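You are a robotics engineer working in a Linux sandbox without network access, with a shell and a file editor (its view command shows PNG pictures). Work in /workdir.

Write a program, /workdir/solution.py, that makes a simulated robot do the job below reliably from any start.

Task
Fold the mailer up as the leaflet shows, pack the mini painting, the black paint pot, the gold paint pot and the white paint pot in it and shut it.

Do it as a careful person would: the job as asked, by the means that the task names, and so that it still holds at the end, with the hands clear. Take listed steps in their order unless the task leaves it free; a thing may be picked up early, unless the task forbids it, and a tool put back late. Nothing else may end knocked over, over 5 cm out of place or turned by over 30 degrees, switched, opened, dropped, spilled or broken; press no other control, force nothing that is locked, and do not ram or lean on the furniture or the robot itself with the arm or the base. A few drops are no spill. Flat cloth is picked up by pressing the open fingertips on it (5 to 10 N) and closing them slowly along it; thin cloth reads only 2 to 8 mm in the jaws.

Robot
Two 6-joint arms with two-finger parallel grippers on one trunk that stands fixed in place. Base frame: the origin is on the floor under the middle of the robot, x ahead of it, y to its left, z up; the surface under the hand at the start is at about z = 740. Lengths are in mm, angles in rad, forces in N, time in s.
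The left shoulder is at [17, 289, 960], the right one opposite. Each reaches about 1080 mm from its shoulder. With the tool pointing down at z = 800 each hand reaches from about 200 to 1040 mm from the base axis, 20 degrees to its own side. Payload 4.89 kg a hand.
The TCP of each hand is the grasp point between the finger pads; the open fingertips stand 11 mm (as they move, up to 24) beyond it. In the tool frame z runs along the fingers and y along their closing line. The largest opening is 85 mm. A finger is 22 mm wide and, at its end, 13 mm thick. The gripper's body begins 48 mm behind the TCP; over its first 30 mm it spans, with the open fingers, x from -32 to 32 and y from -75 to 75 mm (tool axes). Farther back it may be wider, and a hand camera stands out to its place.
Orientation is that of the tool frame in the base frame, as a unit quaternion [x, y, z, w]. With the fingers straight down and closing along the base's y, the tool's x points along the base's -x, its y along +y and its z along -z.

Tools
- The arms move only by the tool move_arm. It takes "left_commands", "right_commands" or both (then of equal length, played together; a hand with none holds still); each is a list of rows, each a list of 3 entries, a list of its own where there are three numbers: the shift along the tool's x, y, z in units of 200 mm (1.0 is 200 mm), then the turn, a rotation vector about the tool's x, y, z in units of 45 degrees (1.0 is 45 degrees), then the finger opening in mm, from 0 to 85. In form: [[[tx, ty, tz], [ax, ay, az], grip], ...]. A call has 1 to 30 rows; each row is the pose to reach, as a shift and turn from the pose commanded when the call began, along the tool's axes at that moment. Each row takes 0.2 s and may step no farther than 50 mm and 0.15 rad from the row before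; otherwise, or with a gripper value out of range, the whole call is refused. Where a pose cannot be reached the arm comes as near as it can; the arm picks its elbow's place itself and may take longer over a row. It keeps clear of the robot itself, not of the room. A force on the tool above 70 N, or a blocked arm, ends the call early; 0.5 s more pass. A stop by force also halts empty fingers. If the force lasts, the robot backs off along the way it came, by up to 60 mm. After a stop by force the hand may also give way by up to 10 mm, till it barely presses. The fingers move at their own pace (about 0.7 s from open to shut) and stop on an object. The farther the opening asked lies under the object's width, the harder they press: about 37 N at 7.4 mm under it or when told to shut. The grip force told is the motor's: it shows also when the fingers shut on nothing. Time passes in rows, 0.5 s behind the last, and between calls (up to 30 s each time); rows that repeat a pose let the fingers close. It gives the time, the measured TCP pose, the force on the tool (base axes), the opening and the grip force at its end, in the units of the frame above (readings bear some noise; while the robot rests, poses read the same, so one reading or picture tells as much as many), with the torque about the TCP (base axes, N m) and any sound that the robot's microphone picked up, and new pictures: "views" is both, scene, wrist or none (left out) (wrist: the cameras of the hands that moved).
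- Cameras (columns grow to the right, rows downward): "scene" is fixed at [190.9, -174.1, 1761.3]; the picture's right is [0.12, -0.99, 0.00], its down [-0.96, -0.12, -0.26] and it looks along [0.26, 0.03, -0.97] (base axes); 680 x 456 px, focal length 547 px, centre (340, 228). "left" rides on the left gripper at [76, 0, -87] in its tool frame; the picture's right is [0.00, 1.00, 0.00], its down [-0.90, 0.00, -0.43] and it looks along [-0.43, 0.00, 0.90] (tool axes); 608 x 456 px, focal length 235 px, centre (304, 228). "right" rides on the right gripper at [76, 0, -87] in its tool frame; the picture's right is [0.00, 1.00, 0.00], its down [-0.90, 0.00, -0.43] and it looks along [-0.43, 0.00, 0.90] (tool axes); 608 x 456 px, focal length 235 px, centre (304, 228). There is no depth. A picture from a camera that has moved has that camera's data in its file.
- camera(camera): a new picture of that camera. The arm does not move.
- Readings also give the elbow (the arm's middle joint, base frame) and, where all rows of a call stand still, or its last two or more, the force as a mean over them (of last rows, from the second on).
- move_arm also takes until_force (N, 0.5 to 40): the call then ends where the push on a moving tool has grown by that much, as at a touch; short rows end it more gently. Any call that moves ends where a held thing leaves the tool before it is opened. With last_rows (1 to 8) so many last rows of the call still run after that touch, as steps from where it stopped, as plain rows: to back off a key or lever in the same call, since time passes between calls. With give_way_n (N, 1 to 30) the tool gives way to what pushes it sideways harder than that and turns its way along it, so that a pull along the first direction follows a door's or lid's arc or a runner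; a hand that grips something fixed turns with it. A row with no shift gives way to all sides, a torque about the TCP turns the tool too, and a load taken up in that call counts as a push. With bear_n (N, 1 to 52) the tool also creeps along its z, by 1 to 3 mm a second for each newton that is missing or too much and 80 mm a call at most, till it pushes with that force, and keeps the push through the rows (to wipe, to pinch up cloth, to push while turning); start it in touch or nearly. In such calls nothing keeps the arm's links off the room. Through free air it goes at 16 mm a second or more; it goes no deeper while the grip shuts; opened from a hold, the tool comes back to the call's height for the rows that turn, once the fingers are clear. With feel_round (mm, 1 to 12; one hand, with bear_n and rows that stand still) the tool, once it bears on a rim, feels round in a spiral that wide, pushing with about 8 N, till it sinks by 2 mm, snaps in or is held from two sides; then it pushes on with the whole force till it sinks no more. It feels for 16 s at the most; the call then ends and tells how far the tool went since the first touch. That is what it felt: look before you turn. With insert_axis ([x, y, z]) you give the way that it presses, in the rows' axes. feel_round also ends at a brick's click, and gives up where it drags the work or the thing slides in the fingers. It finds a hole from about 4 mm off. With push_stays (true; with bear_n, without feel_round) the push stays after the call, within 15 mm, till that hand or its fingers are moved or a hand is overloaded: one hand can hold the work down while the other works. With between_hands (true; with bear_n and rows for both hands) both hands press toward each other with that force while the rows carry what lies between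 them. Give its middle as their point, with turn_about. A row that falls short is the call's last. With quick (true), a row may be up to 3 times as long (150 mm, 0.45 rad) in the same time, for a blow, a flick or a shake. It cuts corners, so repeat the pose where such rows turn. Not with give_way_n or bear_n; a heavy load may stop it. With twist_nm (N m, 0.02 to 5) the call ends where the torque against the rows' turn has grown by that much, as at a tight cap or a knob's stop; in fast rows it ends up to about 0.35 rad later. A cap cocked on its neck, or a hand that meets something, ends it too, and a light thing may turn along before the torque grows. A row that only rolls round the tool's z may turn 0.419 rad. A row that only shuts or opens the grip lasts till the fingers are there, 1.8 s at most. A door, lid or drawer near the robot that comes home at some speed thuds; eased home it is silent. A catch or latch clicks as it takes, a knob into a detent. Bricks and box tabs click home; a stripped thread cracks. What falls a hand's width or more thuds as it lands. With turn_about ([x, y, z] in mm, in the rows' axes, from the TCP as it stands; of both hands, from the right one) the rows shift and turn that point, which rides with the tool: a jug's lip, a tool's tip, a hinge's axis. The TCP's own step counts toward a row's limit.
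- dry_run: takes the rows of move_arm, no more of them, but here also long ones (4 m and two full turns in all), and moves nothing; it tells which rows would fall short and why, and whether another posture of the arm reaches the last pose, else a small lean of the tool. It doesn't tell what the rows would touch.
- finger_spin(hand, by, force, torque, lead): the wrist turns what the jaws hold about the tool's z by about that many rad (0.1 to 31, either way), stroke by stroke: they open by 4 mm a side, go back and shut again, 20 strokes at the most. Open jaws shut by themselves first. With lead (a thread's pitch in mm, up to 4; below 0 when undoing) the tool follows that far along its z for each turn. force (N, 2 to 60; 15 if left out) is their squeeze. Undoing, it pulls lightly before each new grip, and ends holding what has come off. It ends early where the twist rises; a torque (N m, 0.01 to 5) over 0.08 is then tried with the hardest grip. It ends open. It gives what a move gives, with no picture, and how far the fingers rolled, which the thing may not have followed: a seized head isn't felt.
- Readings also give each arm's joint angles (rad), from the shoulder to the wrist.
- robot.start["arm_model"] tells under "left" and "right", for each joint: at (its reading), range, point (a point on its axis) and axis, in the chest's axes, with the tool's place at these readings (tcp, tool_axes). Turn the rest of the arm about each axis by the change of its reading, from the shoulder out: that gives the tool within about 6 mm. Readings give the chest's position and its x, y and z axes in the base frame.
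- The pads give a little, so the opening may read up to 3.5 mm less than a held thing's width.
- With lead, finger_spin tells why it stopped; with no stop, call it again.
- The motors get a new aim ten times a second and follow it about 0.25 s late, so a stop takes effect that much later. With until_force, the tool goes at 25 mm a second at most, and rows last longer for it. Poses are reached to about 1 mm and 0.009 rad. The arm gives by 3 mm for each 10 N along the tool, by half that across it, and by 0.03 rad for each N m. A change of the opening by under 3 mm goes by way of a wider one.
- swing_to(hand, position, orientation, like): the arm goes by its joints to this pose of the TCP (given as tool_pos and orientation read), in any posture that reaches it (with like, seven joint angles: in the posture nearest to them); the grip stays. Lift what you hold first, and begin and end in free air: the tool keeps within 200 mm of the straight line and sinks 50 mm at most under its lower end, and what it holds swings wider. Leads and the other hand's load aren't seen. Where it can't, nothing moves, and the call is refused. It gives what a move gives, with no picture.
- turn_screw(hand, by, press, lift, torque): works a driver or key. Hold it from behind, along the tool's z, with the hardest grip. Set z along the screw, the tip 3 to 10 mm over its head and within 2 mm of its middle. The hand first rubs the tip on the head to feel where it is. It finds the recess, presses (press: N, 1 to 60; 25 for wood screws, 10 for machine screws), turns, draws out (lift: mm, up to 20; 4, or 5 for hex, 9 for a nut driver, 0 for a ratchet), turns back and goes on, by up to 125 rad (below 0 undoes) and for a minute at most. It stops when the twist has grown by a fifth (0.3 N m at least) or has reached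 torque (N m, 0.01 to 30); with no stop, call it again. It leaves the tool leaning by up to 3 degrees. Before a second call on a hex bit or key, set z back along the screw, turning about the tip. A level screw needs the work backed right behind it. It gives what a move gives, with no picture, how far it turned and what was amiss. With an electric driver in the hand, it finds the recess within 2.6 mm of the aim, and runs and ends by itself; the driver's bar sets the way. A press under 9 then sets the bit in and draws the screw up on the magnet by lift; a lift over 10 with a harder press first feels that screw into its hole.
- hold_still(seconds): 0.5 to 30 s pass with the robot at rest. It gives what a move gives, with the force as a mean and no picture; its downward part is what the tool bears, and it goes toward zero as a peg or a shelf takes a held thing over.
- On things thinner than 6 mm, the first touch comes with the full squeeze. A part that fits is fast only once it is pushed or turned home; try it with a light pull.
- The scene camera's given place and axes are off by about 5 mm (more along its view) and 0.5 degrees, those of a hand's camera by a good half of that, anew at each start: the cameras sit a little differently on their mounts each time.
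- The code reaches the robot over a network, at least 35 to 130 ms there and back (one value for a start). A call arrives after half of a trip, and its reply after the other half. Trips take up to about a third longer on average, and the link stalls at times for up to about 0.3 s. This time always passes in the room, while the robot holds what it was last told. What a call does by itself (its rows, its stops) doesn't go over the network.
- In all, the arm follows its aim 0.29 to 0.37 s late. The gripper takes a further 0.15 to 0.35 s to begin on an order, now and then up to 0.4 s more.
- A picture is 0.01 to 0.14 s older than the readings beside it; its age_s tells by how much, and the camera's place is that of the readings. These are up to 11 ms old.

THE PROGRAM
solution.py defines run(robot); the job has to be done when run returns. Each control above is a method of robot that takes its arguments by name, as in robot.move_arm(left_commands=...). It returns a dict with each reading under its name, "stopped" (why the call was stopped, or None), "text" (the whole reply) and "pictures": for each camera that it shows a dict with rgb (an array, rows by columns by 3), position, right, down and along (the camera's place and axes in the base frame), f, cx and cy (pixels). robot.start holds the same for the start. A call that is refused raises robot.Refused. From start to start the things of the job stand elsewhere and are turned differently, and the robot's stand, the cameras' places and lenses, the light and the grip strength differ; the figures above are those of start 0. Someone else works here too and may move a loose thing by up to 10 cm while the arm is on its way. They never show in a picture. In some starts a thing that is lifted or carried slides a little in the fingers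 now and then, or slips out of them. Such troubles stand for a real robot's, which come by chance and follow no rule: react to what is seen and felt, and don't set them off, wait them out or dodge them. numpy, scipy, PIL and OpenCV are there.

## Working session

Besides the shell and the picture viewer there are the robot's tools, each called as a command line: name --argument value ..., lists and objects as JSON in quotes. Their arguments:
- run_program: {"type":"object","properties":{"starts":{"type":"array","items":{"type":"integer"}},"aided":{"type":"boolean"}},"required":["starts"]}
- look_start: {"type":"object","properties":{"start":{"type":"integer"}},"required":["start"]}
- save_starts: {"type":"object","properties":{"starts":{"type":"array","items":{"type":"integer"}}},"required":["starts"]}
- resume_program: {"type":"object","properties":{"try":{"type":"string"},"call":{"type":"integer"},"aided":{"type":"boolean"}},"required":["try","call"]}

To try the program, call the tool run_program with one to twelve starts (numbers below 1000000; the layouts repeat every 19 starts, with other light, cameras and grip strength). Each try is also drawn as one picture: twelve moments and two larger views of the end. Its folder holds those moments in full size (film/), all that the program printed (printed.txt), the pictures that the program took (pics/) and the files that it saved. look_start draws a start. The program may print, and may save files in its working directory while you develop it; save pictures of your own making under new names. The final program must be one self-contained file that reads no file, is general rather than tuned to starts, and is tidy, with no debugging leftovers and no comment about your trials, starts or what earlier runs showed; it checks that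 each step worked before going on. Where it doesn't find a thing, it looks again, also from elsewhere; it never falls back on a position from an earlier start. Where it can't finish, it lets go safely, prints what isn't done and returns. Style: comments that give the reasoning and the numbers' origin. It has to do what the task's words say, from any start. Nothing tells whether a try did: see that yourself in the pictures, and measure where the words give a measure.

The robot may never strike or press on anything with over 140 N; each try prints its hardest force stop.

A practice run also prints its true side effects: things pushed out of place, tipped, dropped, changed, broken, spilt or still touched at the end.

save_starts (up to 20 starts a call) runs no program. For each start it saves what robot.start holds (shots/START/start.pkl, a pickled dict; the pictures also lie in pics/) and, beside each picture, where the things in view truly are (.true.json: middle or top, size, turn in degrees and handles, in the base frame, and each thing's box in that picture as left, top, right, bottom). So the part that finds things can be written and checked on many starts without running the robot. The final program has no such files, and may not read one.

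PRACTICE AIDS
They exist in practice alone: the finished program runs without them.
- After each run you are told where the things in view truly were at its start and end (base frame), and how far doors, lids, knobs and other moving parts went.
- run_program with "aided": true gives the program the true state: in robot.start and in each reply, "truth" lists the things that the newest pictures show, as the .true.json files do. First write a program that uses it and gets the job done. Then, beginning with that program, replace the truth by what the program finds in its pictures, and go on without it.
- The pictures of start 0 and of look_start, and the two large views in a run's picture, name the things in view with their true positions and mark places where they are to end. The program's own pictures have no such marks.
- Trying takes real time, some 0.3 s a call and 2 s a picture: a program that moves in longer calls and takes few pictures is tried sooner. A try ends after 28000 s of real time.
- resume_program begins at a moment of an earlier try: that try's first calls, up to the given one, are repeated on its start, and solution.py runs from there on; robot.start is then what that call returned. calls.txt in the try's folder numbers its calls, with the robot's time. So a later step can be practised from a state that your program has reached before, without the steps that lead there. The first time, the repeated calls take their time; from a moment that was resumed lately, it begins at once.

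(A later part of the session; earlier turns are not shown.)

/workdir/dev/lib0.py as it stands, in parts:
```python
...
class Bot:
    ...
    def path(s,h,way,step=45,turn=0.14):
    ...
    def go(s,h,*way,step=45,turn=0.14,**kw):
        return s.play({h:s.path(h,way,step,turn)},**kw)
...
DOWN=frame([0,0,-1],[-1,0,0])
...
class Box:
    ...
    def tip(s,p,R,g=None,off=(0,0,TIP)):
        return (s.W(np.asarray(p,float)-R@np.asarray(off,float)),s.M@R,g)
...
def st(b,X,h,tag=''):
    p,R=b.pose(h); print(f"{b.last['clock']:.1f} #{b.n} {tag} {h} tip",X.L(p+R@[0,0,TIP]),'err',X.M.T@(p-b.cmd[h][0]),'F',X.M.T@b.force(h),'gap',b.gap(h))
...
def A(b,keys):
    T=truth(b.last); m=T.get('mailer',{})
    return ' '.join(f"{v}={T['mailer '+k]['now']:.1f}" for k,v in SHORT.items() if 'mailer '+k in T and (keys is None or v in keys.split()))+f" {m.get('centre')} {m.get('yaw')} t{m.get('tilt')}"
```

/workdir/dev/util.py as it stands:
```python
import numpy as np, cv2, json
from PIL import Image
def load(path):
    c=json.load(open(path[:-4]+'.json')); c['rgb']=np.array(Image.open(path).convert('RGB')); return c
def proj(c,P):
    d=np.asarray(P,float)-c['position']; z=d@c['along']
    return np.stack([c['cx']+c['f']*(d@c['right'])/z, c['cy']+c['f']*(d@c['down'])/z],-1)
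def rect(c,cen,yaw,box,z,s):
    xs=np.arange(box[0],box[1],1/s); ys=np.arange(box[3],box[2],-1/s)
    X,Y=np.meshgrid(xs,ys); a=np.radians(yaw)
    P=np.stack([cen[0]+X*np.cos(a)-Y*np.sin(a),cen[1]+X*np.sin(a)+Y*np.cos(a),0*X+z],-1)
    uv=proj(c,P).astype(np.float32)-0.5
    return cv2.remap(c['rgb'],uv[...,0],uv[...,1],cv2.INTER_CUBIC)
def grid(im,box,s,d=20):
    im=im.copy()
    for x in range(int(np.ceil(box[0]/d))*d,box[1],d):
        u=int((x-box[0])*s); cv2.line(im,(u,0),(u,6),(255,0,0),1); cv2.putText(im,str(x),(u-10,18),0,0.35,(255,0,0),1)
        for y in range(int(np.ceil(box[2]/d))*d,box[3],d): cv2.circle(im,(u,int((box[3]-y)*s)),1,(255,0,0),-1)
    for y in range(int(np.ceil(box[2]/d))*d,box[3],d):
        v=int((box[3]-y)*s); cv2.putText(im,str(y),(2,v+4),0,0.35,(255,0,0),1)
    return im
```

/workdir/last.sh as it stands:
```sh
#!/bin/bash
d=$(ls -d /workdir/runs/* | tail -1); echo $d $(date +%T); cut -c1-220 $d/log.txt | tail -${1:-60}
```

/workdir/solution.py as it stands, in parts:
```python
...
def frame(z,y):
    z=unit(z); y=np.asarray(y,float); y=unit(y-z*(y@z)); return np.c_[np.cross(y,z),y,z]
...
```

```bash
/workdir/last.sh
```

```text
/workdir/runs/013_start15 09:49:50
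7.1 #2  left tip [-9.7  9.1 -0.8] err [ 0.3 -0.4 14. ] F [-5.7  1.  39.3] gap 85.8
9.9 #3 40 F=36.8 [552.0, 180.0, 741.0] 6.0 t0 right tip [ -24.8 -105.9   33.7] err [ 0.1 -5.  -0. ] F [  2.  -11.4   2.1] gap 0.0
11.8 #4 rel F=14.6 [552.0, 180.0, 741.0] 6.0 t0 right tip [ -24.3 -119.9    3.3] err [0.6 0.4 0.3] F [ 0.1 -0.1  0. ] gap 0.0
15.7 #5 90 F=88.2 [552.0, 180.0, 741.0] 6.0 t0 right tip [-25.1 -65.1  43.2] err [-0.2 -1.3  1.2] F [ 1.4 -3.3  1.4] gap 0.0
[ 1.4 -3.3  1.4]
17.4 #6 rel F=43.4 [552.0, 180.0, 741.0] 6.0 t0 right tip [ -24.4 -111.6   29.9] err [ 0.5  0.7 -0.1] F [-0.4 -0.2 -0.6] gap 0.0
19.9 #7 110[ 0.4 -3.5  1.7] F=107.3 [552.0, 180.0, 741.0] 6.0 t0 right tip [-24.2 -51.   41.6] err [ 0.7 -1.7  0.3] F [ 1.3 -3.1  1.1] gap 0.0
21.9 #8 rel F=55.0 [552.0, 180.0, 741.0] 6.0 t0 right tip [-24.4 -96.6  42.8] err [0.6 0.7 0.8] F [ 0.6 -0.4 -0.6] gap 0.0
24.7 #9 130[-0.8 -3.5  1. ] F=128.5 [552.0, 180.0, 741.0] 6.0 t0 right tip [-24.7 -36.2  35.6] err [0.3 0.3 1.1] F [-1.1 -3.7  0.9] gap 0.0
26.7 #10 rel F=66.4 [552.0, 180.0, 741.0] 6.0 t0 right tip [-25.5 -95.3  41.4] err [-0.6  2.  -0.6] F [ 0.5  0.1 -1.3] gap 0.0
29.7 #11 145[-2.1 -7.7  7.9] F=141.3 [552.0, 180.0, 741.0] 6.0 t0 right tip [-24.5 -29.7  28.5] err [ 0.5 -0.9  1.9] F [-2.6 -7.   6.9] gap 0.0
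31.7 #12 rel F=74.6 [552.0, 180.0, 741.0] 6.0 t0 right tip [-23.7 -98.7  40. ] err [ 1.3 -1.4 -2. ] F [0.1 0.1 0.2] gap 0.0
35.1 #13 160[ -3.6 -17.8  18.3] F=150.6 [552.0, 180.0, 741.0] 6.0 t0 right tip [-24.7 -26.1  22.7] err [ 0.3 -2.5  5.6] F [ -2.5 -14.6  15. ] gap 0.0
37.1 #14 rel F=81.9 [552.0, 180.0, 741.0] 6.0 t0 right tip [-25.3 -96.2  43.6] err [-0.4  1.1  1.6] F [0.  0.2 1.1] gap 0.0
40.7 #15 172[ -2.8 -11.6  16.6] F=160.8 [552.0, 180.0, 741.0] 6.0 t0 right tip [-24.  -21.9  16.1] err [ 0.9 -0.9  7.5] F [ -2.4 -10.8  15.9] gap 0.0
42.7 #16 rel F=88.2 [552.0, 180.0, 741.0] 6.0 t0 right tip [-25.1 -98.9  42.6] err [-0.2 -1.6  0.6] F [ 0.2 -0.9 -0.2] gap 0.0
```

```bash
cd /workdir; cat >> dev/lib0.py <<'EOF'
def cs(a): return np.cos(np.radians(a)),np.sin(np.radians(a))
EOF
cat > dev/e6.py <<'EOF'
def run(robot):
    b=Bot(robot); b.grip['right']=0
    X=Box([552,179],6)
    R0=DOWN; Wk='right'
    f=lambda u,z:X.tip([-25,-51.3-u-11,z],R0)
    def s(t): st(b,X,Wk,t+' '+A(b,'F lfe rfe'))
    arc=lambda a,r=42:f(r*cs(a)[0]+1.4*cs(a)[1],1.4+r*cs(a)[1]-1.4*cs(a)[0])
    s('start'); top=130
    b.last=robot.hold_still(seconds=15); s('held'+str(b.last.get('right_mean force')))
    b.go(Wk,*[arc(a) for a in np.linspace(top,90,4)],f(40,42),step=20); s('rel')
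    for i in range(3):
        b.go(Wk,f(10,42),*[arc(a) for a in np.linspace(90,top,5)],step=15); s('again')
        b.go(Wk,*[arc(a) for a in np.linspace(top,90,4)],f(40,42),step=20); s('rel')
    b.go(Wk,f(10,42),*[arc(a) for a in np.linspace(90,top,5)],step=15)
    for a in (134,138,142,146):
        b.go(Wk,arc(a),(None,),(None,)); s(str(X.M.T@b.last['right_mean force']))
    b.go(Wk,*[arc(a) for a in np.linspace(146,90,4)],f(40,42),step=20); s('rel')
EOF
cat dev/lib0.py dev/e6.py > solution.py
```

```text
(no output)
```

resume_program --try "013_start15" --call 9 --aided true

```text
start 15: the program ran to its end; ended at 65 s after 14 calls; force stops 0; side effects: mailer is still touched; picture: runs/014_start15/film.png
truly, at the start (base frame, mm): mailer middle [552.0, 179.0, 741.0], turned 6.0 degrees; mini painting middle [541.0, -166.0, 754.0], turned -79.0 degrees; mailer inside top [551.0, 183.0, 743.0], turned 6.0 degrees; black paint pot middle [470.0, -79.0, 758.0], turned -91.0 degrees; gold paint pot middle [547.0, -69.0, 758.0], turned -82.0 degrees; white paint pot middle [625.0, -60.0, 758.0], turned -73.0 degrees; small goods board middle [555.0, -119.0, 743.0], turned -83.0 degrees; mailer leaflet middle [841.0, -133.0, 873.0], turned -90.0 degrees; mailer right lid wing middle [634.0, 346.0, 741.0], turned to 0.0 degrees (shut 90.0, open 0.0); mailer right back ear middle [653.0, 268.0, 741.0], turned to 0.0 degrees (shut 90.0, open 0.0); mailer lid middle [535.0, 335.0, 741.0], turned to -0.0 degrees (shut 90.0, open 0.0); mailer tuck flap middle [527.0, 408.0, 741.0], turned to -0.0 degrees (shut 90.0, open 0.0); mailer back wall middle [543.0, 258.0, 741.0], turned to -0.0 degrees (shut 90.0, open 0.0); mailer right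 outer wall middle [670.0, 192.0, 741.0], turned to -0.0 degrees (shut 90.0, open 0.0); mailer right wall top middle [700.0, 195.0, 741.0], turned to -0.0 degrees (shut 90.0, open 0.0); mailer front wall middle [560.0, 101.0, 741.0], turned to 0.0 degrees (shut 90.0, open 0.0)
truly, at the end (base frame, mm): mailer middle [552.0, 180.0, 741.0], turned 6.0 degrees; mini painting middle [541.0, -166.0, 754.0], turned -79.0 degrees; mailer inside top [552.0, 184.0, 743.0], turned 6.0 degrees; black paint pot middle [470.0, -79.0, 758.0], turned -91.0 degrees; gold paint pot middle [547.0, -69.0, 758.0], turned -82.0 degrees; white paint pot middle [625.0, -60.0, 758.0], turned -73.0 degrees; mailer back wall middle [544.0, 259.0, 741.0], turned to 0.1 degrees (shut 90.0, open 0.0); mailer front wall middle [558.0, 125.0, 768.0], turned to 82.3 degrees (shut 90.0, open 0.0); mailer left front ear middle [449.0, 113.0, 767.0], turned to -0.8 degrees (shut 90.0, open 0.0); mailer left outer wall middle [435.0, 167.0, 742.0], turned to 0.1 degrees (shut 90.0, open 0.0); mailer left back ear middle [435.0, 245.0, 742.0], turned to 0.1 degrees (shut 90.0, open 0.0); mailer right outer wall middle [670.0, 193.0, 741.0], turned to 0.0 degrees (shut 90.0, open 0.0); mailer right back ear middle [653.0, 269.0, 742.0], turned to 0.0 degrees (shut 90.0, open 0.0); mailer lid middle [536.0, 335.0, 742.0], turned to -0.0 degrees (shut 90.0, open 0.0); mailer left wall top middle [404.0, 164.0, 742.0], turned to -0.0 degrees (shut 90.0, open 0.0); mailer right front ear middle [668.0, 137.0, 767.0], turned to -0.8 degrees (shut 90.0, open 0.0)
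truly, parts that move: mailer right lid wing turns from 90 (shut) to 0 (open) degrees: 0 at the start, 0 to 0 on the way, 0 at the end; mailer right back ear turns from 90 (shut) to 0 (open) degrees: 0 at the start, 0 to 0 on the way, 0 at the end; mailer lid turns from 90 (shut) to 0 (open) degrees: -0 at the start, -0 to -0 on the way, -0 at the end; mailer tuck flap turns from 90 (shut) to 0 (open) degrees: -0 at the start, -0 to -0 on the way, -0 at the end; mailer back wall turns from 90 (shut) to 0 (open) degrees: -0 at the start, -0 to 0.1 on the way, 0.1 at the end; mailer right outer wall turns from 90 (shut) to 0 (open) degrees: -0 at the start, -0 to -0 on the way, 0 at the end; mailer right wall top turns from 90 (shut) to 0 (open) degrees: -0 at the start, -0 to -0 on the way, -0 at the end; mailer front wall turns from 90 (shut) to 0 (open) degrees: 0 at the start, 0 to 141.7 on the way, 82.3 at the end
```

```bash
/workdir/last.sh
```

```text
/workdir/runs/014_start15 09:54:13
24.6 #0 start F=128.5 lfe=0.0 rfe=0.0 [552.0, 180.0, 741.0] 6.0 t0 right tip [-24.6 -36.3  36.1] err [0. 0. 0.] F [-1.4 -4.   1.8] gap 0.0
40.2 #0 held[-0.41, -2.69, 1.42] F=128.7 lfe=0.0 rfe=0.0 [552.0, 180.0, 741.0] 6.0 t0 right tip [-24.4 -36.2  36. ] err [ 0.2  0.2 -0.1] F [-1.2 -2.5  1.8] gap 0.0
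42.1 #1 rel F=76.4 lfe=0.0 rfe=0.0 [552.0, 180.0, 741.0] 6.0 t0 right tip [ -25.9 -100.4   39.3] err [-0.9  1.8 -2.7] F [-0.3 -0.3 -0.7] gap 0.0
44.4 #2 again F=130.0 lfe=0.0 rfe=0.0 [552.0, 180.0, 741.0] 6.0 t0 right tip [-25.3 -36.9  33.2] err [-0.3 -0.6 -1.3] F [ 0.5 -3.2  0.5] gap 0.0
46.4 #3 rel F=76.6 lfe=0.0 rfe=0.0 [552.0, 180.0, 741.0] 6.0 t0 right tip [ -24.3 -103.9   39. ] err [ 0.7 -1.7 -3. ] F [-0.2 -0.2  0.5] gap 0.0
48.6 #4 again F=131.0 lfe=0.0 rfe=0.0 [552.0, 180.0, 741.0] 6.0 t0 right tip [-24.3 -36.6  32.5] err [ 0.7 -0.3 -2. ] F [ 0.1 -3.   0.8] gap 0.0
50.6 #5 rel F=76.9 lfe=0.0 rfe=0.0 [552.0, 180.0, 741.0] 6.0 t0 right tip [ -26.4 -101.4   41.9] err [-1.4  0.7 -0.1] F [-0.1  0.1 -1.2] gap 0.0
52.8 #6 again F=129.8 lfe=0.0 rfe=0.0 [552.0, 180.0, 741.0] 6.0 t0 right tip [-25.2 -36.7  33.7] err [-0.2 -0.4 -0.8] F [ 0.2 -2.1  1.5] gap 0.0
54.7 #7 rel F=76.9 lfe=0.0 rfe=0.0 [552.0, 180.0, 741.0] 6.0 t0 right tip [ -25.  -103.8   41. ] err [-0.  -1.7 -1. ] F [-0.4  0.3  0.4] gap 0.0
58.4 #9 [-1.7 -2.5  2.4] F=133.1 lfe=0.0 rfe=0.0 [552.0, 180.0, 741.0] 6.0 t0 right tip [-24.4 -35.6  31.6] err [ 0.6 -1.5 -1. ] F [-1.7 -2.4  2.9] gap 0.0
59.8 #10 [-1.2 -4.9  3.9] F=136.4 lfe=-3.3 rfe=-3.3 [552.0, 180.0, 741.0] 6.0 t0 right tip [-24.4 -33.9  29.7] err [ 0.6 -1.9 -0.8] F [-1.9 -5.   3.2] gap 0.0
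61.2 #11 [-2.1 -7.3  6. ] F=140.1 lfe=-10.8 rfe=-10.8 [552.0, 180.0, 741.0] 6.0 t0 right tip [-24.4 -32.   28.1] err [ 0.6 -2.  -0.3] F [-2.  -6.2  5.2] gap 0.0
62.6 #12 [ 0.2 -7.1  6.4] F=141.7 lfe=-14.5 rfe=-14.5 [552.0, 180.0, 741.0] 6.0 t0 right tip [-24.3 -31.1  26.8] err [ 0.7 -2.9  0.8] F [ 0.3 -7.1  5.8] gap 0.0
64.5 #13 rel F=82.3 lfe=-0.8 rfe=-0.8 [552.0, 180.0, 741.0] 6.0 t0 right tip [ -25.5 -102.1   41.1] err [-0.5  0.1 -0.9] F [-0.4  0.4  0.2] gap 0.0
```

```bash
cd /workdir; python3 -c "
import sys; sys.path.insert(0,'dev')
from util import *
tiles=[]
for i in range(19):
    c=load(f'shots/{i}/pics/000_scene.png'); box=(-850,450,200,1300); s=0.3
    im=rect(c,(0,0),-90,box,740,s).copy()
    for x in range(200,1300,100):
        v=int((1300-x)*s); cv2.line(im,(0,v),(8 if x%500 else 390,v),(255,0,0),1); cv2.putText(im,str(x),(10,v+4),0,0.3,(255,0,0),1)
    for y in range(-800,450,200):
        u=int((y+850)*s); cv2.line(im,(u,0),(u,8 if y else 330),(0,0,255),1); cv2.putText(im,str(-y),(u-8,18),0,0.3,(0,0,255),1)
    cv2.putText(im,str(i),(350,320),0,0.7,(255,255,0),2)
    tiles.append(im[:330,:390])
tiles.append(tiles[0]*0)
Image.fromarray(np.vstack([np.hstack(tiles[k*5:k*5+5]) for k in range(4)])).save('tmp/a.png')
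"
```

```text
(no output)
```

View /workdir/tmp/a.png

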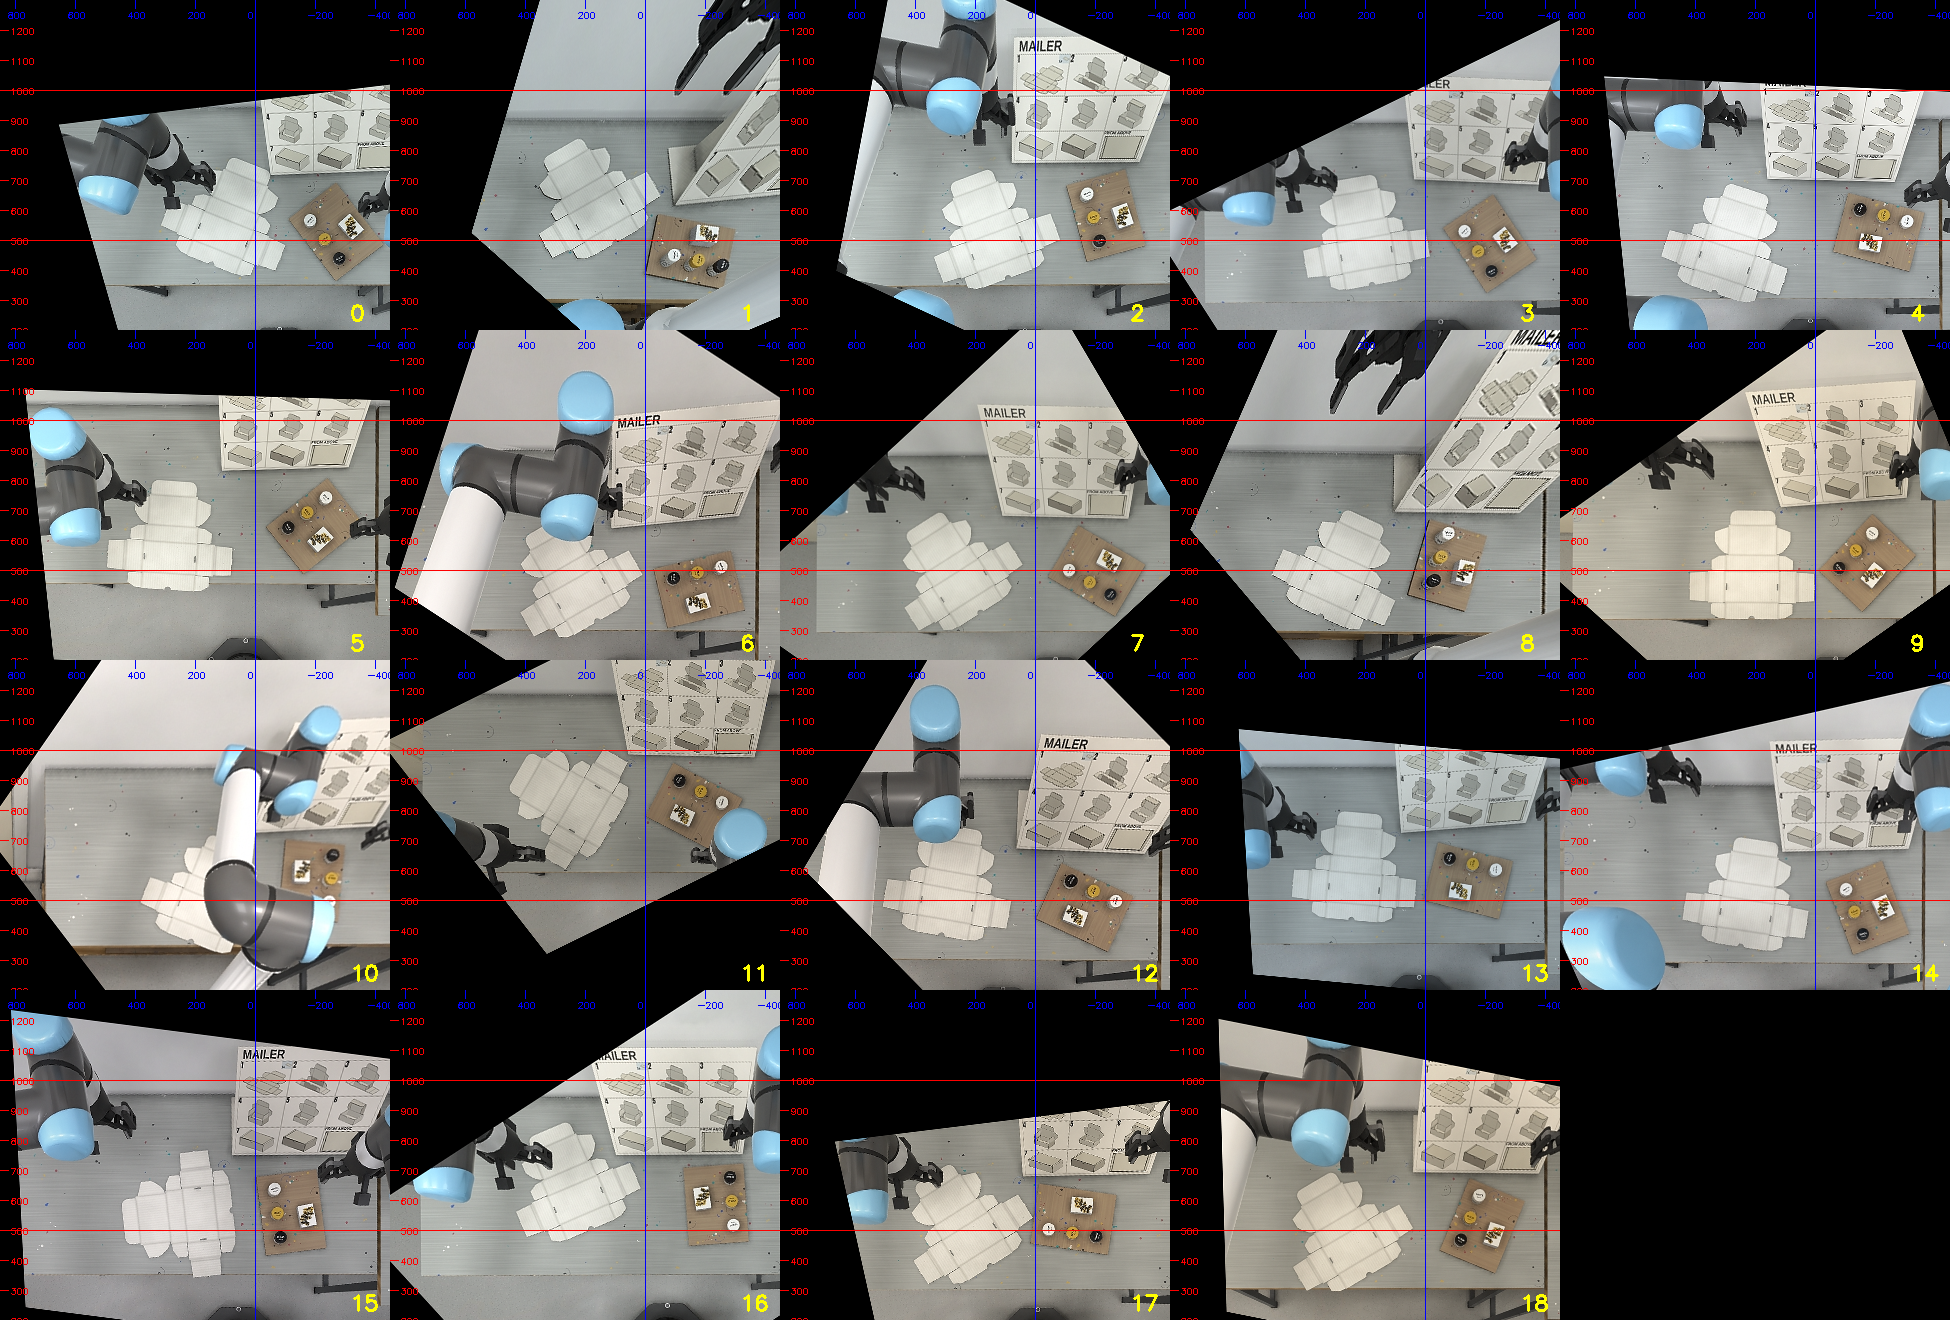

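```bash
cd /workdir; mkdir -p src; cat > src/a_motion.py <<'EOF'
import re

import cv2
import numpy as np
from scipy.spatial.transform import Rotation

HANDS = ("left", "right")
UP = np.array([0.0, 0.0, 1.0])
# Fingers straight down, camera on the +x side.
UPRIGHT = np.diag([1.0, -1.0, -1.0])
PAD_HALF_WIDTH = 11.0
PAD_THICKNESS = 8.0


class Trouble(Exception):
    """A step did not work and cannot be mended."""


def cos(deg):
    return np.cos(np.radians(deg))


def sin(deg):
    return np.sin(np.radians(deg))


def heading(deg):
    return np.array([cos(deg), sin(deg), 0.0])


def turn(axis, deg):
    return Rotation.from_rotvec(np.radians(deg) * np.asarray(axis, float)).as_matrix()


def wrap(deg, period=360.0):
    return (deg + period / 2) % period - period / 2


def aim(camera, lean=0.0, toward=None):
    """Tool axes: camera on the side `camera` (a heading), the hand leaning by `lean` to `toward`."""
    toward = camera if toward is None else toward
    return turn(heading(toward + 90), lean) @ turn(UP, camera) @ UPRIGHT


def tip_reach(gap):
    """How far the fingertips stand beyond the TCP: they ride on 57.5 mm links, 11 mm open to 24 shut."""
    return np.sqrt(57.5 ** 2 - (gap / 2 - 5.7) ** 2) - 33.0


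def split(axes):
    """A hand's axes as its lean (a level rotation vector) and its spin from the rest pose (degrees)."""
    body = -axes[:, 2]
    hinge = np.cross(UP, body)
    size = np.linalg.norm(hinge)
    lean = hinge / size * np.arctan2(size, body[2]) if size > 1e-9 else np.zeros(3)
    side = Rotation.from_rotvec(-lean).apply(axes[:, 0])
    return lean, wrap(np.degrees(np.arctan2(side[1], side[0])) - 180)


def blend(first, second, share):
    """Axes between two others. The spin never crosses 180 degrees, where the wrist's range ends."""
    (lean0, spin0), (lean1, spin1) = split(first), split(second)
    lean = Rotation.from_rotvec(lean0 + share * (lean1 - lean0)).as_matrix()
    return lean @ turn(UP, 180 + spin0 + share * (spin1 - spin0)) @ UPRIGHT


class Pose:
    """A hand's TCP, tool axes and finger opening in the base frame."""

    def __init__(self, at, axes, grip):
        self.at, self.axes, self.grip = np.asarray(at, float), axes, float(grip)

    def shifted(self, by):
        return Pose(self.at + by, self.axes, self.grip)

    def raised(self, by):
        return self.shifted(by * UP)

    def gripping(self, grip):
        return Pose(self.at, self.axes, grip)

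    @property
    def tip(self):
        return self.at + self.axes[:, 2] * tip_reach(self.grip)


class Frame:
    """A level frame on the table: origin and yaw (degrees) in the base frame."""

    def __init__(self, origin, yaw):
        self.origin, self.yaw = np.asarray(origin, float), float(yaw)
        self.axes = turn(UP, yaw)

    def world(self, point):
        return self.origin + np.asarray(point, float) @ self.axes.T

    def local(self, point):
        return (np.asarray(point, float) - self.origin) @ self.axes

    def pose(self, point, axes, grip=0.0, gap=None, spot=(0.0, 0.0)):
        """The pose that puts the fingertips' middle (or `spot`, tool x and y from it) at `point`."""
        offset = np.array([spot[0], spot[1], tip_reach(grip if gap is None else gap)])
        return Pose(self.world(np.asarray(point, float) - axes @ offset), self.axes @ axes, grip)


class Arms:
    """Turns lists of poses into move_arm rows and keeps track of the commanded poses."""

    def __init__(self, robot):
        self.robot = robot
        self.reply = robot.start
        self.sent = {hand: self.measured(hand) for hand in HANDS}
        self.heard = ""

    def gap(self, hand):
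        return self.reply[hand + "_finger_gap"]

    def measured(self, hand):
        axes = Rotation.from_quat(self.reply[hand + "_orientation"]).as_matrix()
        return Pose(self.reply[hand + "_tool_pos"], axes, np.clip(self.gap(hand), 0, 85))

    def force(self, hand):
        return np.array(self.reply.get(hand + "_mean force", self.reply[hand + "_wrist_force"]))

    @staticmethod
    def _steps(start, poses, step):
        """Rows of at most `step` mm and 0.14 rad (the limit is 0.15)."""
        rows = []
        for goal in poses:
            (lean0, spin0), (lean1, spin1) = split(start.axes), split(goal.axes)
            angle = np.hypot(np.linalg.norm(lean1 - lean0), np.radians(spin1 - spin0))
            count = max(1, int(np.ceil(max(np.linalg.norm(goal.at - start.at) / step, angle / 0.13) - 1e-6)))
            for k in range(1, count + 1):
                share = k / count
                rows.append(Pose(start.at + share * (goal.at - start.at),
                                 blend(start.axes, goal.axes, share), goal.grip))
            start = goal
        return rows

    def _commands(self, hand, rows):
        base = self.sent[hand]
        return [[(base.axes.T @ (row.at - base.at) / 200).tolist(),
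                 (Rotation.from_matrix(base.axes.T @ row.axes).as_rotvec() / (np.pi / 4)).tolist(),
                 float(np.clip(row.grip, 0, 85))] for row in rows]

    def _after_stop(self, hand, rows, why):
        """The commanded pose that the robot keeps after a call that ended early."""
        now = self.measured(hand)
        found = re.search(r"row (\d+)", why)
        if not found or "row's line" not in why:
            return now.gripping(rows[-1].grip)
        index = min(int(found.group(1)), len(rows))
        first, second = ([self.sent[hand]] + rows)[index - 1:index + 1]
        way = second.at - first.at
        share = (now.at - first.at) @ way / (way @ way) if way @ way > 1e-9 else 0.0
        return Pose(first.at + share * way, blend(first.axes, second.axes, np.clip(share, 0, 1)), second.grip)

    def move(self, ways, step=45.0, rest=0, **options):
        """Plays {hand: poses} together, then `rest` still rows. Returns why it stopped early, or None."""
        plans = {hand: self._steps(self.sent[hand], poses, step) for hand, poses in ways.items()}
        count = max(len(rows) for rows in plans.values()) + rest
        plans = {hand: rows + rows[-1:] * (count - len(rows)) for hand, rows in plans.items()}
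        for first in range(0, count, 30):
            parts = {hand: rows[first:first + 30] for hand, rows in plans.items()}
            commands = {hand + "_commands": self._commands(hand, rows) for hand, rows in parts.items()}
            self.reply = self.robot.move_arm(views="none", **commands, **options)
            self.heard += " ".join(line for line in self.reply["text"].splitlines() if "sound" in line)
            why = self.reply["stopped"]
            short = [key for key in self.reply if "out of reach" in key]
            for hand, rows in parts.items():
                if any(key.startswith(hand) for key in short):
                    self.sent[hand] = self.measured(hand).gripping(rows[-1].grip)
                else:
                    self.sent[hand] = self._after_stop(hand, rows, why) if why else rows[-1]
            if short:
                raise Trouble(f"{short[0]}: {self.reply[short[0]]}")
            if why and "passed its limit" in why:
                raise Trouble(why)
            if why:
                return why
        return None

    def go(self, hand, *poses, **options):
        return self.move({hand: poses}, **options)

    def wait(self, seconds):
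        self.reply = self.robot.hold_still(seconds=seconds)

    def grip(self, hand, grip):
        return self.go(hand, self.sent[hand].gripping(grip))

    def over(self, hand, goal, height):
        """Poses that take a hand up to where its tips are at `height`, across, and down to `goal`."""
        start = self.sent[hand]
        return [start.raised(max(0.0, height - start.tip[2])), goal.raised(max(0.0, height - goal.tip[2])), goal]
EOF
cat > dev/dbg.py <<'EOF'
# ---- development helpers
import os, json, time
np.set_printoptions(precision=1, suppress=True, linewidth=200)
_log=open('log.txt','w')
def print(*a,**k):
    _log.write(' '.join(str(x) for x in a)+'\n'); _log.flush()
SHORT={'front wall':'F','back wall':'B','lid':'Lid','tuck flap':'T','left front ear':'lfe','right front ear':'rfe','left back ear':'lbe','right back ear':'rbe','left outer wall':'lo','left wall top':'lt','left inner wall':'li','right outer wall':'ro','right wall top':'rt','right inner wall':'ri','left lid wing':'lw','right lid wing':'rw'}
START=int(os.getcwd().split('start')[-1]) if 'start' in os.getcwd() else -1
class Spy:
    def __init__(s,r):
        s.r=r; s.start=r.start; s.Refused=r.Refused; s.n=0; s.T={t['name']:t for t in r.start.get('truth',[])}; s.clock=r.start['clock']
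    def __getattr__(s,k):
        f=getattr(s.r,k)
        def g(*a,**kw):
            rep=f(*a,**kw); s.n+=1; s.clock=rep.get('clock',s.clock)
            if 'truth' in rep: s.T={t['name']:t for t in rep['truth']}
            if rep.get('stopped') and 'as was asked' not in rep['stopped']: print('   STOP',s.n,rep['stopped'][:120])
            for l in rep.get('text','').splitlines():
                if 'sound' in l or 'heard' in l or 'click' in l: print('   SOUND',s.n,l)
            return rep
        return g
def true_frame(spy):
    T=spy.T; m=T['mailer']; yaws=[m['yaw']]
    for k,d in (('front wall',180),('back wall',0),('left outer wall',90),('right outer wall',-90),('lid',0),('tuck flap',0)):
        if 'mailer '+k in T:
            a=T['mailer '+k]['axis']; yaws.append(m['yaw']+wrap(np.degrees(np.arctan2(a[1],a[0]))-d-m['yaw'])); break
    return Frame([m['centre'][0],m['centre'][1],740.],np.mean(yaws))
def ang(spy,keys=None):
    T=spy.T; m=T.get('mailer',{})
    return ' '.join(f"{v}={T['mailer '+k]['now']:.0f}" for k,v in SHORT.items() if 'mailer '+k in T and (v in keys.split() if keys else abs(T['mailer '+k]['now'])>2))+f" @{np.array(m.get('centre',[0])).astype(int)}{m.get('yaw')} t{m.get('tilt')}"
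def note(job,tag,hand=None,keys=None):
    spy=job.arms.robot; s=f"{spy.clock:.0f}s #{spy.n} {tag}: {ang(spy,keys)}"
    if hand:
        p=job.arms.measured(hand); X=job.box
        s+=f" | {hand[0]} tip{X.local(p.tip)} err{X.axes.T@(p.at-job.arms.sent[hand].at)} F{X.axes.T@job.arms.force(hand)} g{job.arms.gap(hand)}"
    print(s)
EOF
cat > src/d_fold.py <<'EOF'
CARD = 2.8
MID = CARD / 2
WALL_Y, WALL_H = 51.4, 55.5
LID_Y, FLAP_Y, FLAP_LEN = 106.5, 206.0, 48.0
SIDE_X, EAR_X, WING_X = 90.6, 87.2, 79.5
SIDE_LEN = 116.5


class Job:
    def __init__(self, robot):
        self.arms = Arms(robot)
        self.table = 740.0
        self.box = None

    def locate(self):
        self.arms.robot.camera(camera="scene")
        self.box = true_frame(self.arms.robot)

    def holder(self, x, y, camera, lean, grip=85.0):
        """The pose whose fingertips' lowest edge just touches the card at x, y."""
        return self.box.pose([x, y, CARD], aim(camera, lean), grip, spot=(PAD_HALF_WIDTH if lean else 0.0, 0.0))

    def press(self, hand, touch, newtons):
        self.arms.go(hand, touch.raised(-newtons / 2.6), step=8, rest=1)
        note(self, "press", hand)

    def slide(self, hand, goal, camera=-90):
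        arms, axes = self.arms, aim(camera)
        start = self.box.pose([0, 0, CARD], axes, 85)
        arms.go(hand, *arms.over(hand, start.raised(15), self.table + 120), rest=1)
        self.press(hand, start, 12)
        end = goal.pose([0, 0, CARD - 12 / 2.6], axes, 85)
        arms.go(hand, end, step=20, rest=2)
        note(self, "slid", hand)
        arms.go(hand, end.raised(30))
        self.box = goal

    def edge_pose(self, hinge, out, u, z, lean=0.0):
        """The shut fingers outside a crease: their inner tip edge u from it and z above the table."""
        return self.box.pose(np.array([*hinge, z]) + u * heading(out), aim(out, lean), spot=(-PAD_HALF_WIDTH, 0.0))

    def fold_over(self, hand, hinge, out, length, top, hold):
        arms = self.arms
        at = lambda u, z: self.edge_pose(hinge, out, u, z)
        arms.go(hand, at(length + 5, -1.2), step=8, rest=1)
        note(self, "down", hand)
        r = length - 4.5
        arms.go(hand, at(r, -1.2), *[at(r * cos(a), 0.3 + (r + 2) * sin(a)) for a in range(5, 41, 5)], step=6, rest=2)
        note(self, "lifted", hand)
        arms.go(hand, at(length, 15), at(length + 3, 3), step=12)
        face = lambda a, r: at(r * cos(a) + MID * sin(a), MID + r * sin(a) - MID * cos(a))
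        rise = [at(r * cos(a) + MID * sin(a), max(3.0, length * sin(a) - 11)) for a in range(14, 87, 6)]
        arms.go(hand, *rise, *[face(a, length - 13) for a in np.linspace(90, top, int((top - 90) / 8) + 2)], step=9, rest=3)
        note(self, "over", hand)
        arms.wait(hold)
        note(self, "held", hand)
        arms.go(hand, *[face(a, length - 13) for a in np.linspace(top, 100, 4)], at(22, length - 10), step=20)
        note(self, "released", hand)

    def crease_flap(self):
        arms, z = self.arms, self.table + 60
        touch = self.holder(0, 133, -90, 33)
        arms.move({"right": arms.over("right", touch.raised(15), z),
                   "left": arms.over("left", self.edge_pose((0, FLAP_Y), 90, FLAP_LEN + 8, 15), z)}, rest=1)
        self.press("right", touch, 35)
        self.fold_over("left", (0, FLAP_Y), 90, FLAP_LEN, 178, 8)

    def raise_front(self):
        arms, z = self.arms, self.table + 80
        touch = self.holder(-20, 22, 90, 33)
        arms.move({"left": arms.over("left", touch.raised(15), z),
                   "right": arms.over("right", self.edge_pose((-28, -WALL_Y), -90, WALL_H + 8, 15), z)}, rest=1)
        self.press("left", touch, 35)
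        self.fold_over("right", (-28, -WALL_Y), -90, WALL_H, 151, 8)

    def raise_back(self):
        arms, box, z = self.arms, self.box, self.table + 80
        touch = self.holder(0, 12, -90, 28)
        reach = FLAP_Y - WALL_Y

        def on_flap(a, lean, grip, up=12.0):
            point = np.array([0, WALL_Y + (reach + min(a / 10, 1.0)) * cos(a), MID + (reach + min(a / 10, 1.0)) * sin(a)])
            return box.pose(point + up * np.array([0, -sin(lean), cos(lean)]), aim(180, lean, -90), grip, gap=3)
        arms.move({"right": arms.over("right", touch.raised(15), z), "left": arms.over("left", on_flap(0, 5, 45), z)}, rest=1)
        self.press("right", touch, 25)
        arms.grip("left", 0)
        note(self, "flap gripped", "left")
        arms.go("left", *[on_flap(a, 5 + a * 0.35, 0) for a in range(4, 61, 4)], rest=2)
        note(self, "lid lifted", "left")
        arms.go("left", *[on_flap(a, 5 + a * 0.35, 0) for a in range(54, 27, -6)], rest=2)
        note(self, "lid eased", "left")
        arms.grip("left", 50)
        arms.go("left", on_flap(30, 15, 50, 75))
        note(self, "lid left", "left")

        touch = self.holder(-172, 0, 180, 0, 60)
        behind = lambda a, r, lean, off=0.0: self.edge_pose((10, WALL_Y), 90, r * cos(a) + (MID + off) * sin(a), MID + r * sin(a) - (MID + off) * cos(a), lean)
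        ready = self.edge_pose((10, WALL_Y), 90, reach + 20, 30, 45)
        arms.move({"right": arms.over("right", touch.raised(15), z), "left": arms.over("left", ready, self.table + 140)}, rest=1)
        self.press("right", touch, 30)
        note(self, "ready", "left")
        under = [self.edge_pose((10, WALL_Y), 90, reach * cos(a) - 14, MID + reach * sin(a) - 16, 45) for a in range(18, 67, 6)]
        arms.go("left", *under, step=18, rest=2)
        note(self, "under", "left")
        arms.go("left", *[behind(a, np.interp(a, [70, 100], [130, 44]), np.interp(a, [70, 100, 130], [45, 25, 5])) for a in range(70, 152, 5)], step=18, rest=3)
        note(self, "over", "left")
        arms.wait(8)
        note(self, "held", "left")
        arms.go("left", *[behind(a, 44, np.interp(a, [70, 100, 130], [45, 25, 5])) for a in (135, 120, 105, 90)], behind(90, 50, 30, 40), step=20)
        note(self, "released", "left")
EOF
cat > dev/m1.py <<'EOF'
def run(robot):
    spy=Spy(robot); job=Job(spy); arms=job.arms
    job.box=true_frame(spy)
    try:
        job.slide('left',Frame([540,240,740],0))
        arms.go('left',job.box.pose([0,330,120],aim(90)))
        job.locate(); note(job,'A')
        job.crease_flap(); job.locate()
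        job.raise_front(); job.locate()
        job.raise_back(); job.locate(); note(job,'end')
    except Trouble as e: print('TROUBLE',e)
EOF
cat > mk.sh <<'EOF'
#!/bin/bash
cd /workdir; cat src/*.py dev/dbg.py dev/$1.py > solution.py; python3 -m py_compile solution.py; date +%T
EOF
chmod +x mk.sh; ./mk.sh m1; pip list 2>/dev/null | head -20
```

```text
10:00:56
```

run_program --starts '[13]' --aided true

```text
start 13: the program ran to its end; ended at 23 s after 8 calls; force stops 0; side effects: none; picture: runs/015_start13/film.png
truly, at the start (base frame, mm): mailer middle [538.0, 237.0, 741.0], turned -95.0 degrees; mini painting middle [524.0, -117.0, 754.0], turned 170.0 degrees; mailer inside top [542.0, 237.0, 743.0], turned -95.0 degrees; black paint pot middle [631.0, -82.0, 758.0], turned 158.0 degrees; gold paint pot middle [612.0, -157.0, 758.0], turned 167.0 degrees; white paint pot middle [593.0, -233.0, 758.0], turned 176.0 degrees; mailer left back ear middle [625.0, 340.0, 741.0], turned to 0.0 degrees (shut 90.0, open 0.0); mailer left outer wall middle [548.0, 355.0, 741.0], turned to -0.0 degrees (shut 90.0, open 0.0); mailer left wall top middle [551.0, 386.0, 741.0], turned to -0.0 degrees (shut 90.0, open 0.0); mailer left inner wall middle [553.0, 416.0, 741.0], turned to -0.0 degrees (shut 90.0, open 0.0); mailer left lid wing middle [703.0, 322.0, 741.0], turned to 0.0 degrees (shut 90.0, open 0.0); mailer back wall middle [617.0, 230.0, 741.0], turned to -0.0 degrees (shut 90.0, open 0.0); mailer left front ear middle [470.0, 353.0, 741.0], turned to -0.0 degrees (shut 90.0, open 0.0); mailer lid middle [694.0, 223.0, 741.0], turned to -0.0 degrees (shut 90.0, open 0.0); mailer front wall middle [460.0, 244.0, 741.0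], turned to 0.0 degrees (shut 90.0, open 0.0); mailer tuck flap middle [767.0, 217.0, 741.0], turned to -0.0 degrees (shut 90.0, open 0.0)
truly, at the end (base frame, mm): mailer middle [535.0, 231.0, 741.0], turned -93.0 degrees; mini painting middle [524.0, -117.0, 754.0], turned 170.0 degrees; mailer inside top [539.0, 231.0, 743.0], turned -93.0 degrees; black paint pot middle [631.0, -82.0, 758.0], turned 158.0 degrees; gold paint pot middle [612.0, -157.0, 758.0], turned 167.0 degrees; white paint pot middle [593.0, -233.0, 758.0], turned 176.0 degrees; mailer lid middle [692.0, 223.0, 742.0], turned to 0.0 degrees (shut 90.0, open 0.0); mailer back wall middle [614.0, 227.0, 741.0], turned to -0.0 degrees (shut 90.0, open 0.0); mailer tuck flap middle [765.0, 219.0, 742.0], turned to -0.0 degrees (shut 90.0, open 0.0); mailer right lid wing middle [687.0, 124.0, 742.0], turned to 0.0 degrees (shut 90.0, open 0.0); mailer left lid wing middle [697.0, 322.0, 742.0], turned to 0.0 degrees (shut 90.0, open 0.0); mailer right back ear middle [607.0, 118.0, 742.0], turned to 0.1 degrees (shut 90.0, open 0.0); mailer left back ear middle [619.0, 337.0, 742.0], turned to 0.0 degrees (shut 90.0, open 0.0); mailer right outer wall middle [529.0, 113.0, 742.0], turned to 0.1 degrees (shut 90.0, open 0.0); mailer left outer wall middle [542.0, 350.0, 742.0], turned to 0.0 degrees (shut 90.0, open 0.0); mailer right wall top middle [528.0, 82.0, 742.0], turned to -0.0 degrees (shut 90.0, open 0.0)
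truly, parts that move: mailer left back ear turns from 90 (shut) to 0 (open) degrees: 0 at the start, 0 to 0 on the way, 0 at the end; mailer left outer wall turns from 90 (shut) to 0 (open) degrees: -0 at the start, -0 to -0 on the way, 0 at the end; mailer left wall top turns from 90 (shut) to 0 (open) degrees: -0 at the start, -0 to -0 on the way, -0 at the end; mailer left inner wall turns from 90 (shut) to 0 (open) degrees: -0 at the start, -0 to -0 on the way, -0 at the end; mailer left lid wing turns from 90 (shut) to 0 (open) degrees: 0 at the start, 0 to 0 on the way, 0 at the end; mailer back wall turns from 90 (shut) to 0 (open) degrees: -0 at the start, -0 to -0 on the way, -0 at the end; mailer left front ear turns from 90 (shut) to 0 (open) degrees: -0 at the start, -0 to -0 on the way, 0 at the end; mailer lid turns from 90 (shut) to 0 (open) degrees: -0 at the start, -0 to -0 on the way, 0 at the end
```

```bash
/workdir/last.sh
```

```text
/workdir/runs/015_start13 10:02:48
4s #2 press:  @[538 237 741]-95.0 t0 | l tip[0.3 0.5 2.2] err[0.3 0.5 4. ] F[-1.2 -2.8 11.7] g85.4
8s #3 slid:  @[535 231 741]-93.0 t0 | l tip[-4.1  1.4  1.7] err[-0.9 -0.3  3.5] F[-3.  -1.6 10.4] g86.3
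   STOP 4 stopped in row 1 (left hand): the held thing left the tool; the commanded pose is now the measured one
14s #6 A:  @[535 231 741]-93.0 t0
TROUBLE left hand out of reach, approached as far as the arm can: row 7 (row 7: joint 6 at its end (1 is at the shoulder); short by 11.0 mm and 0.105 rad)
```

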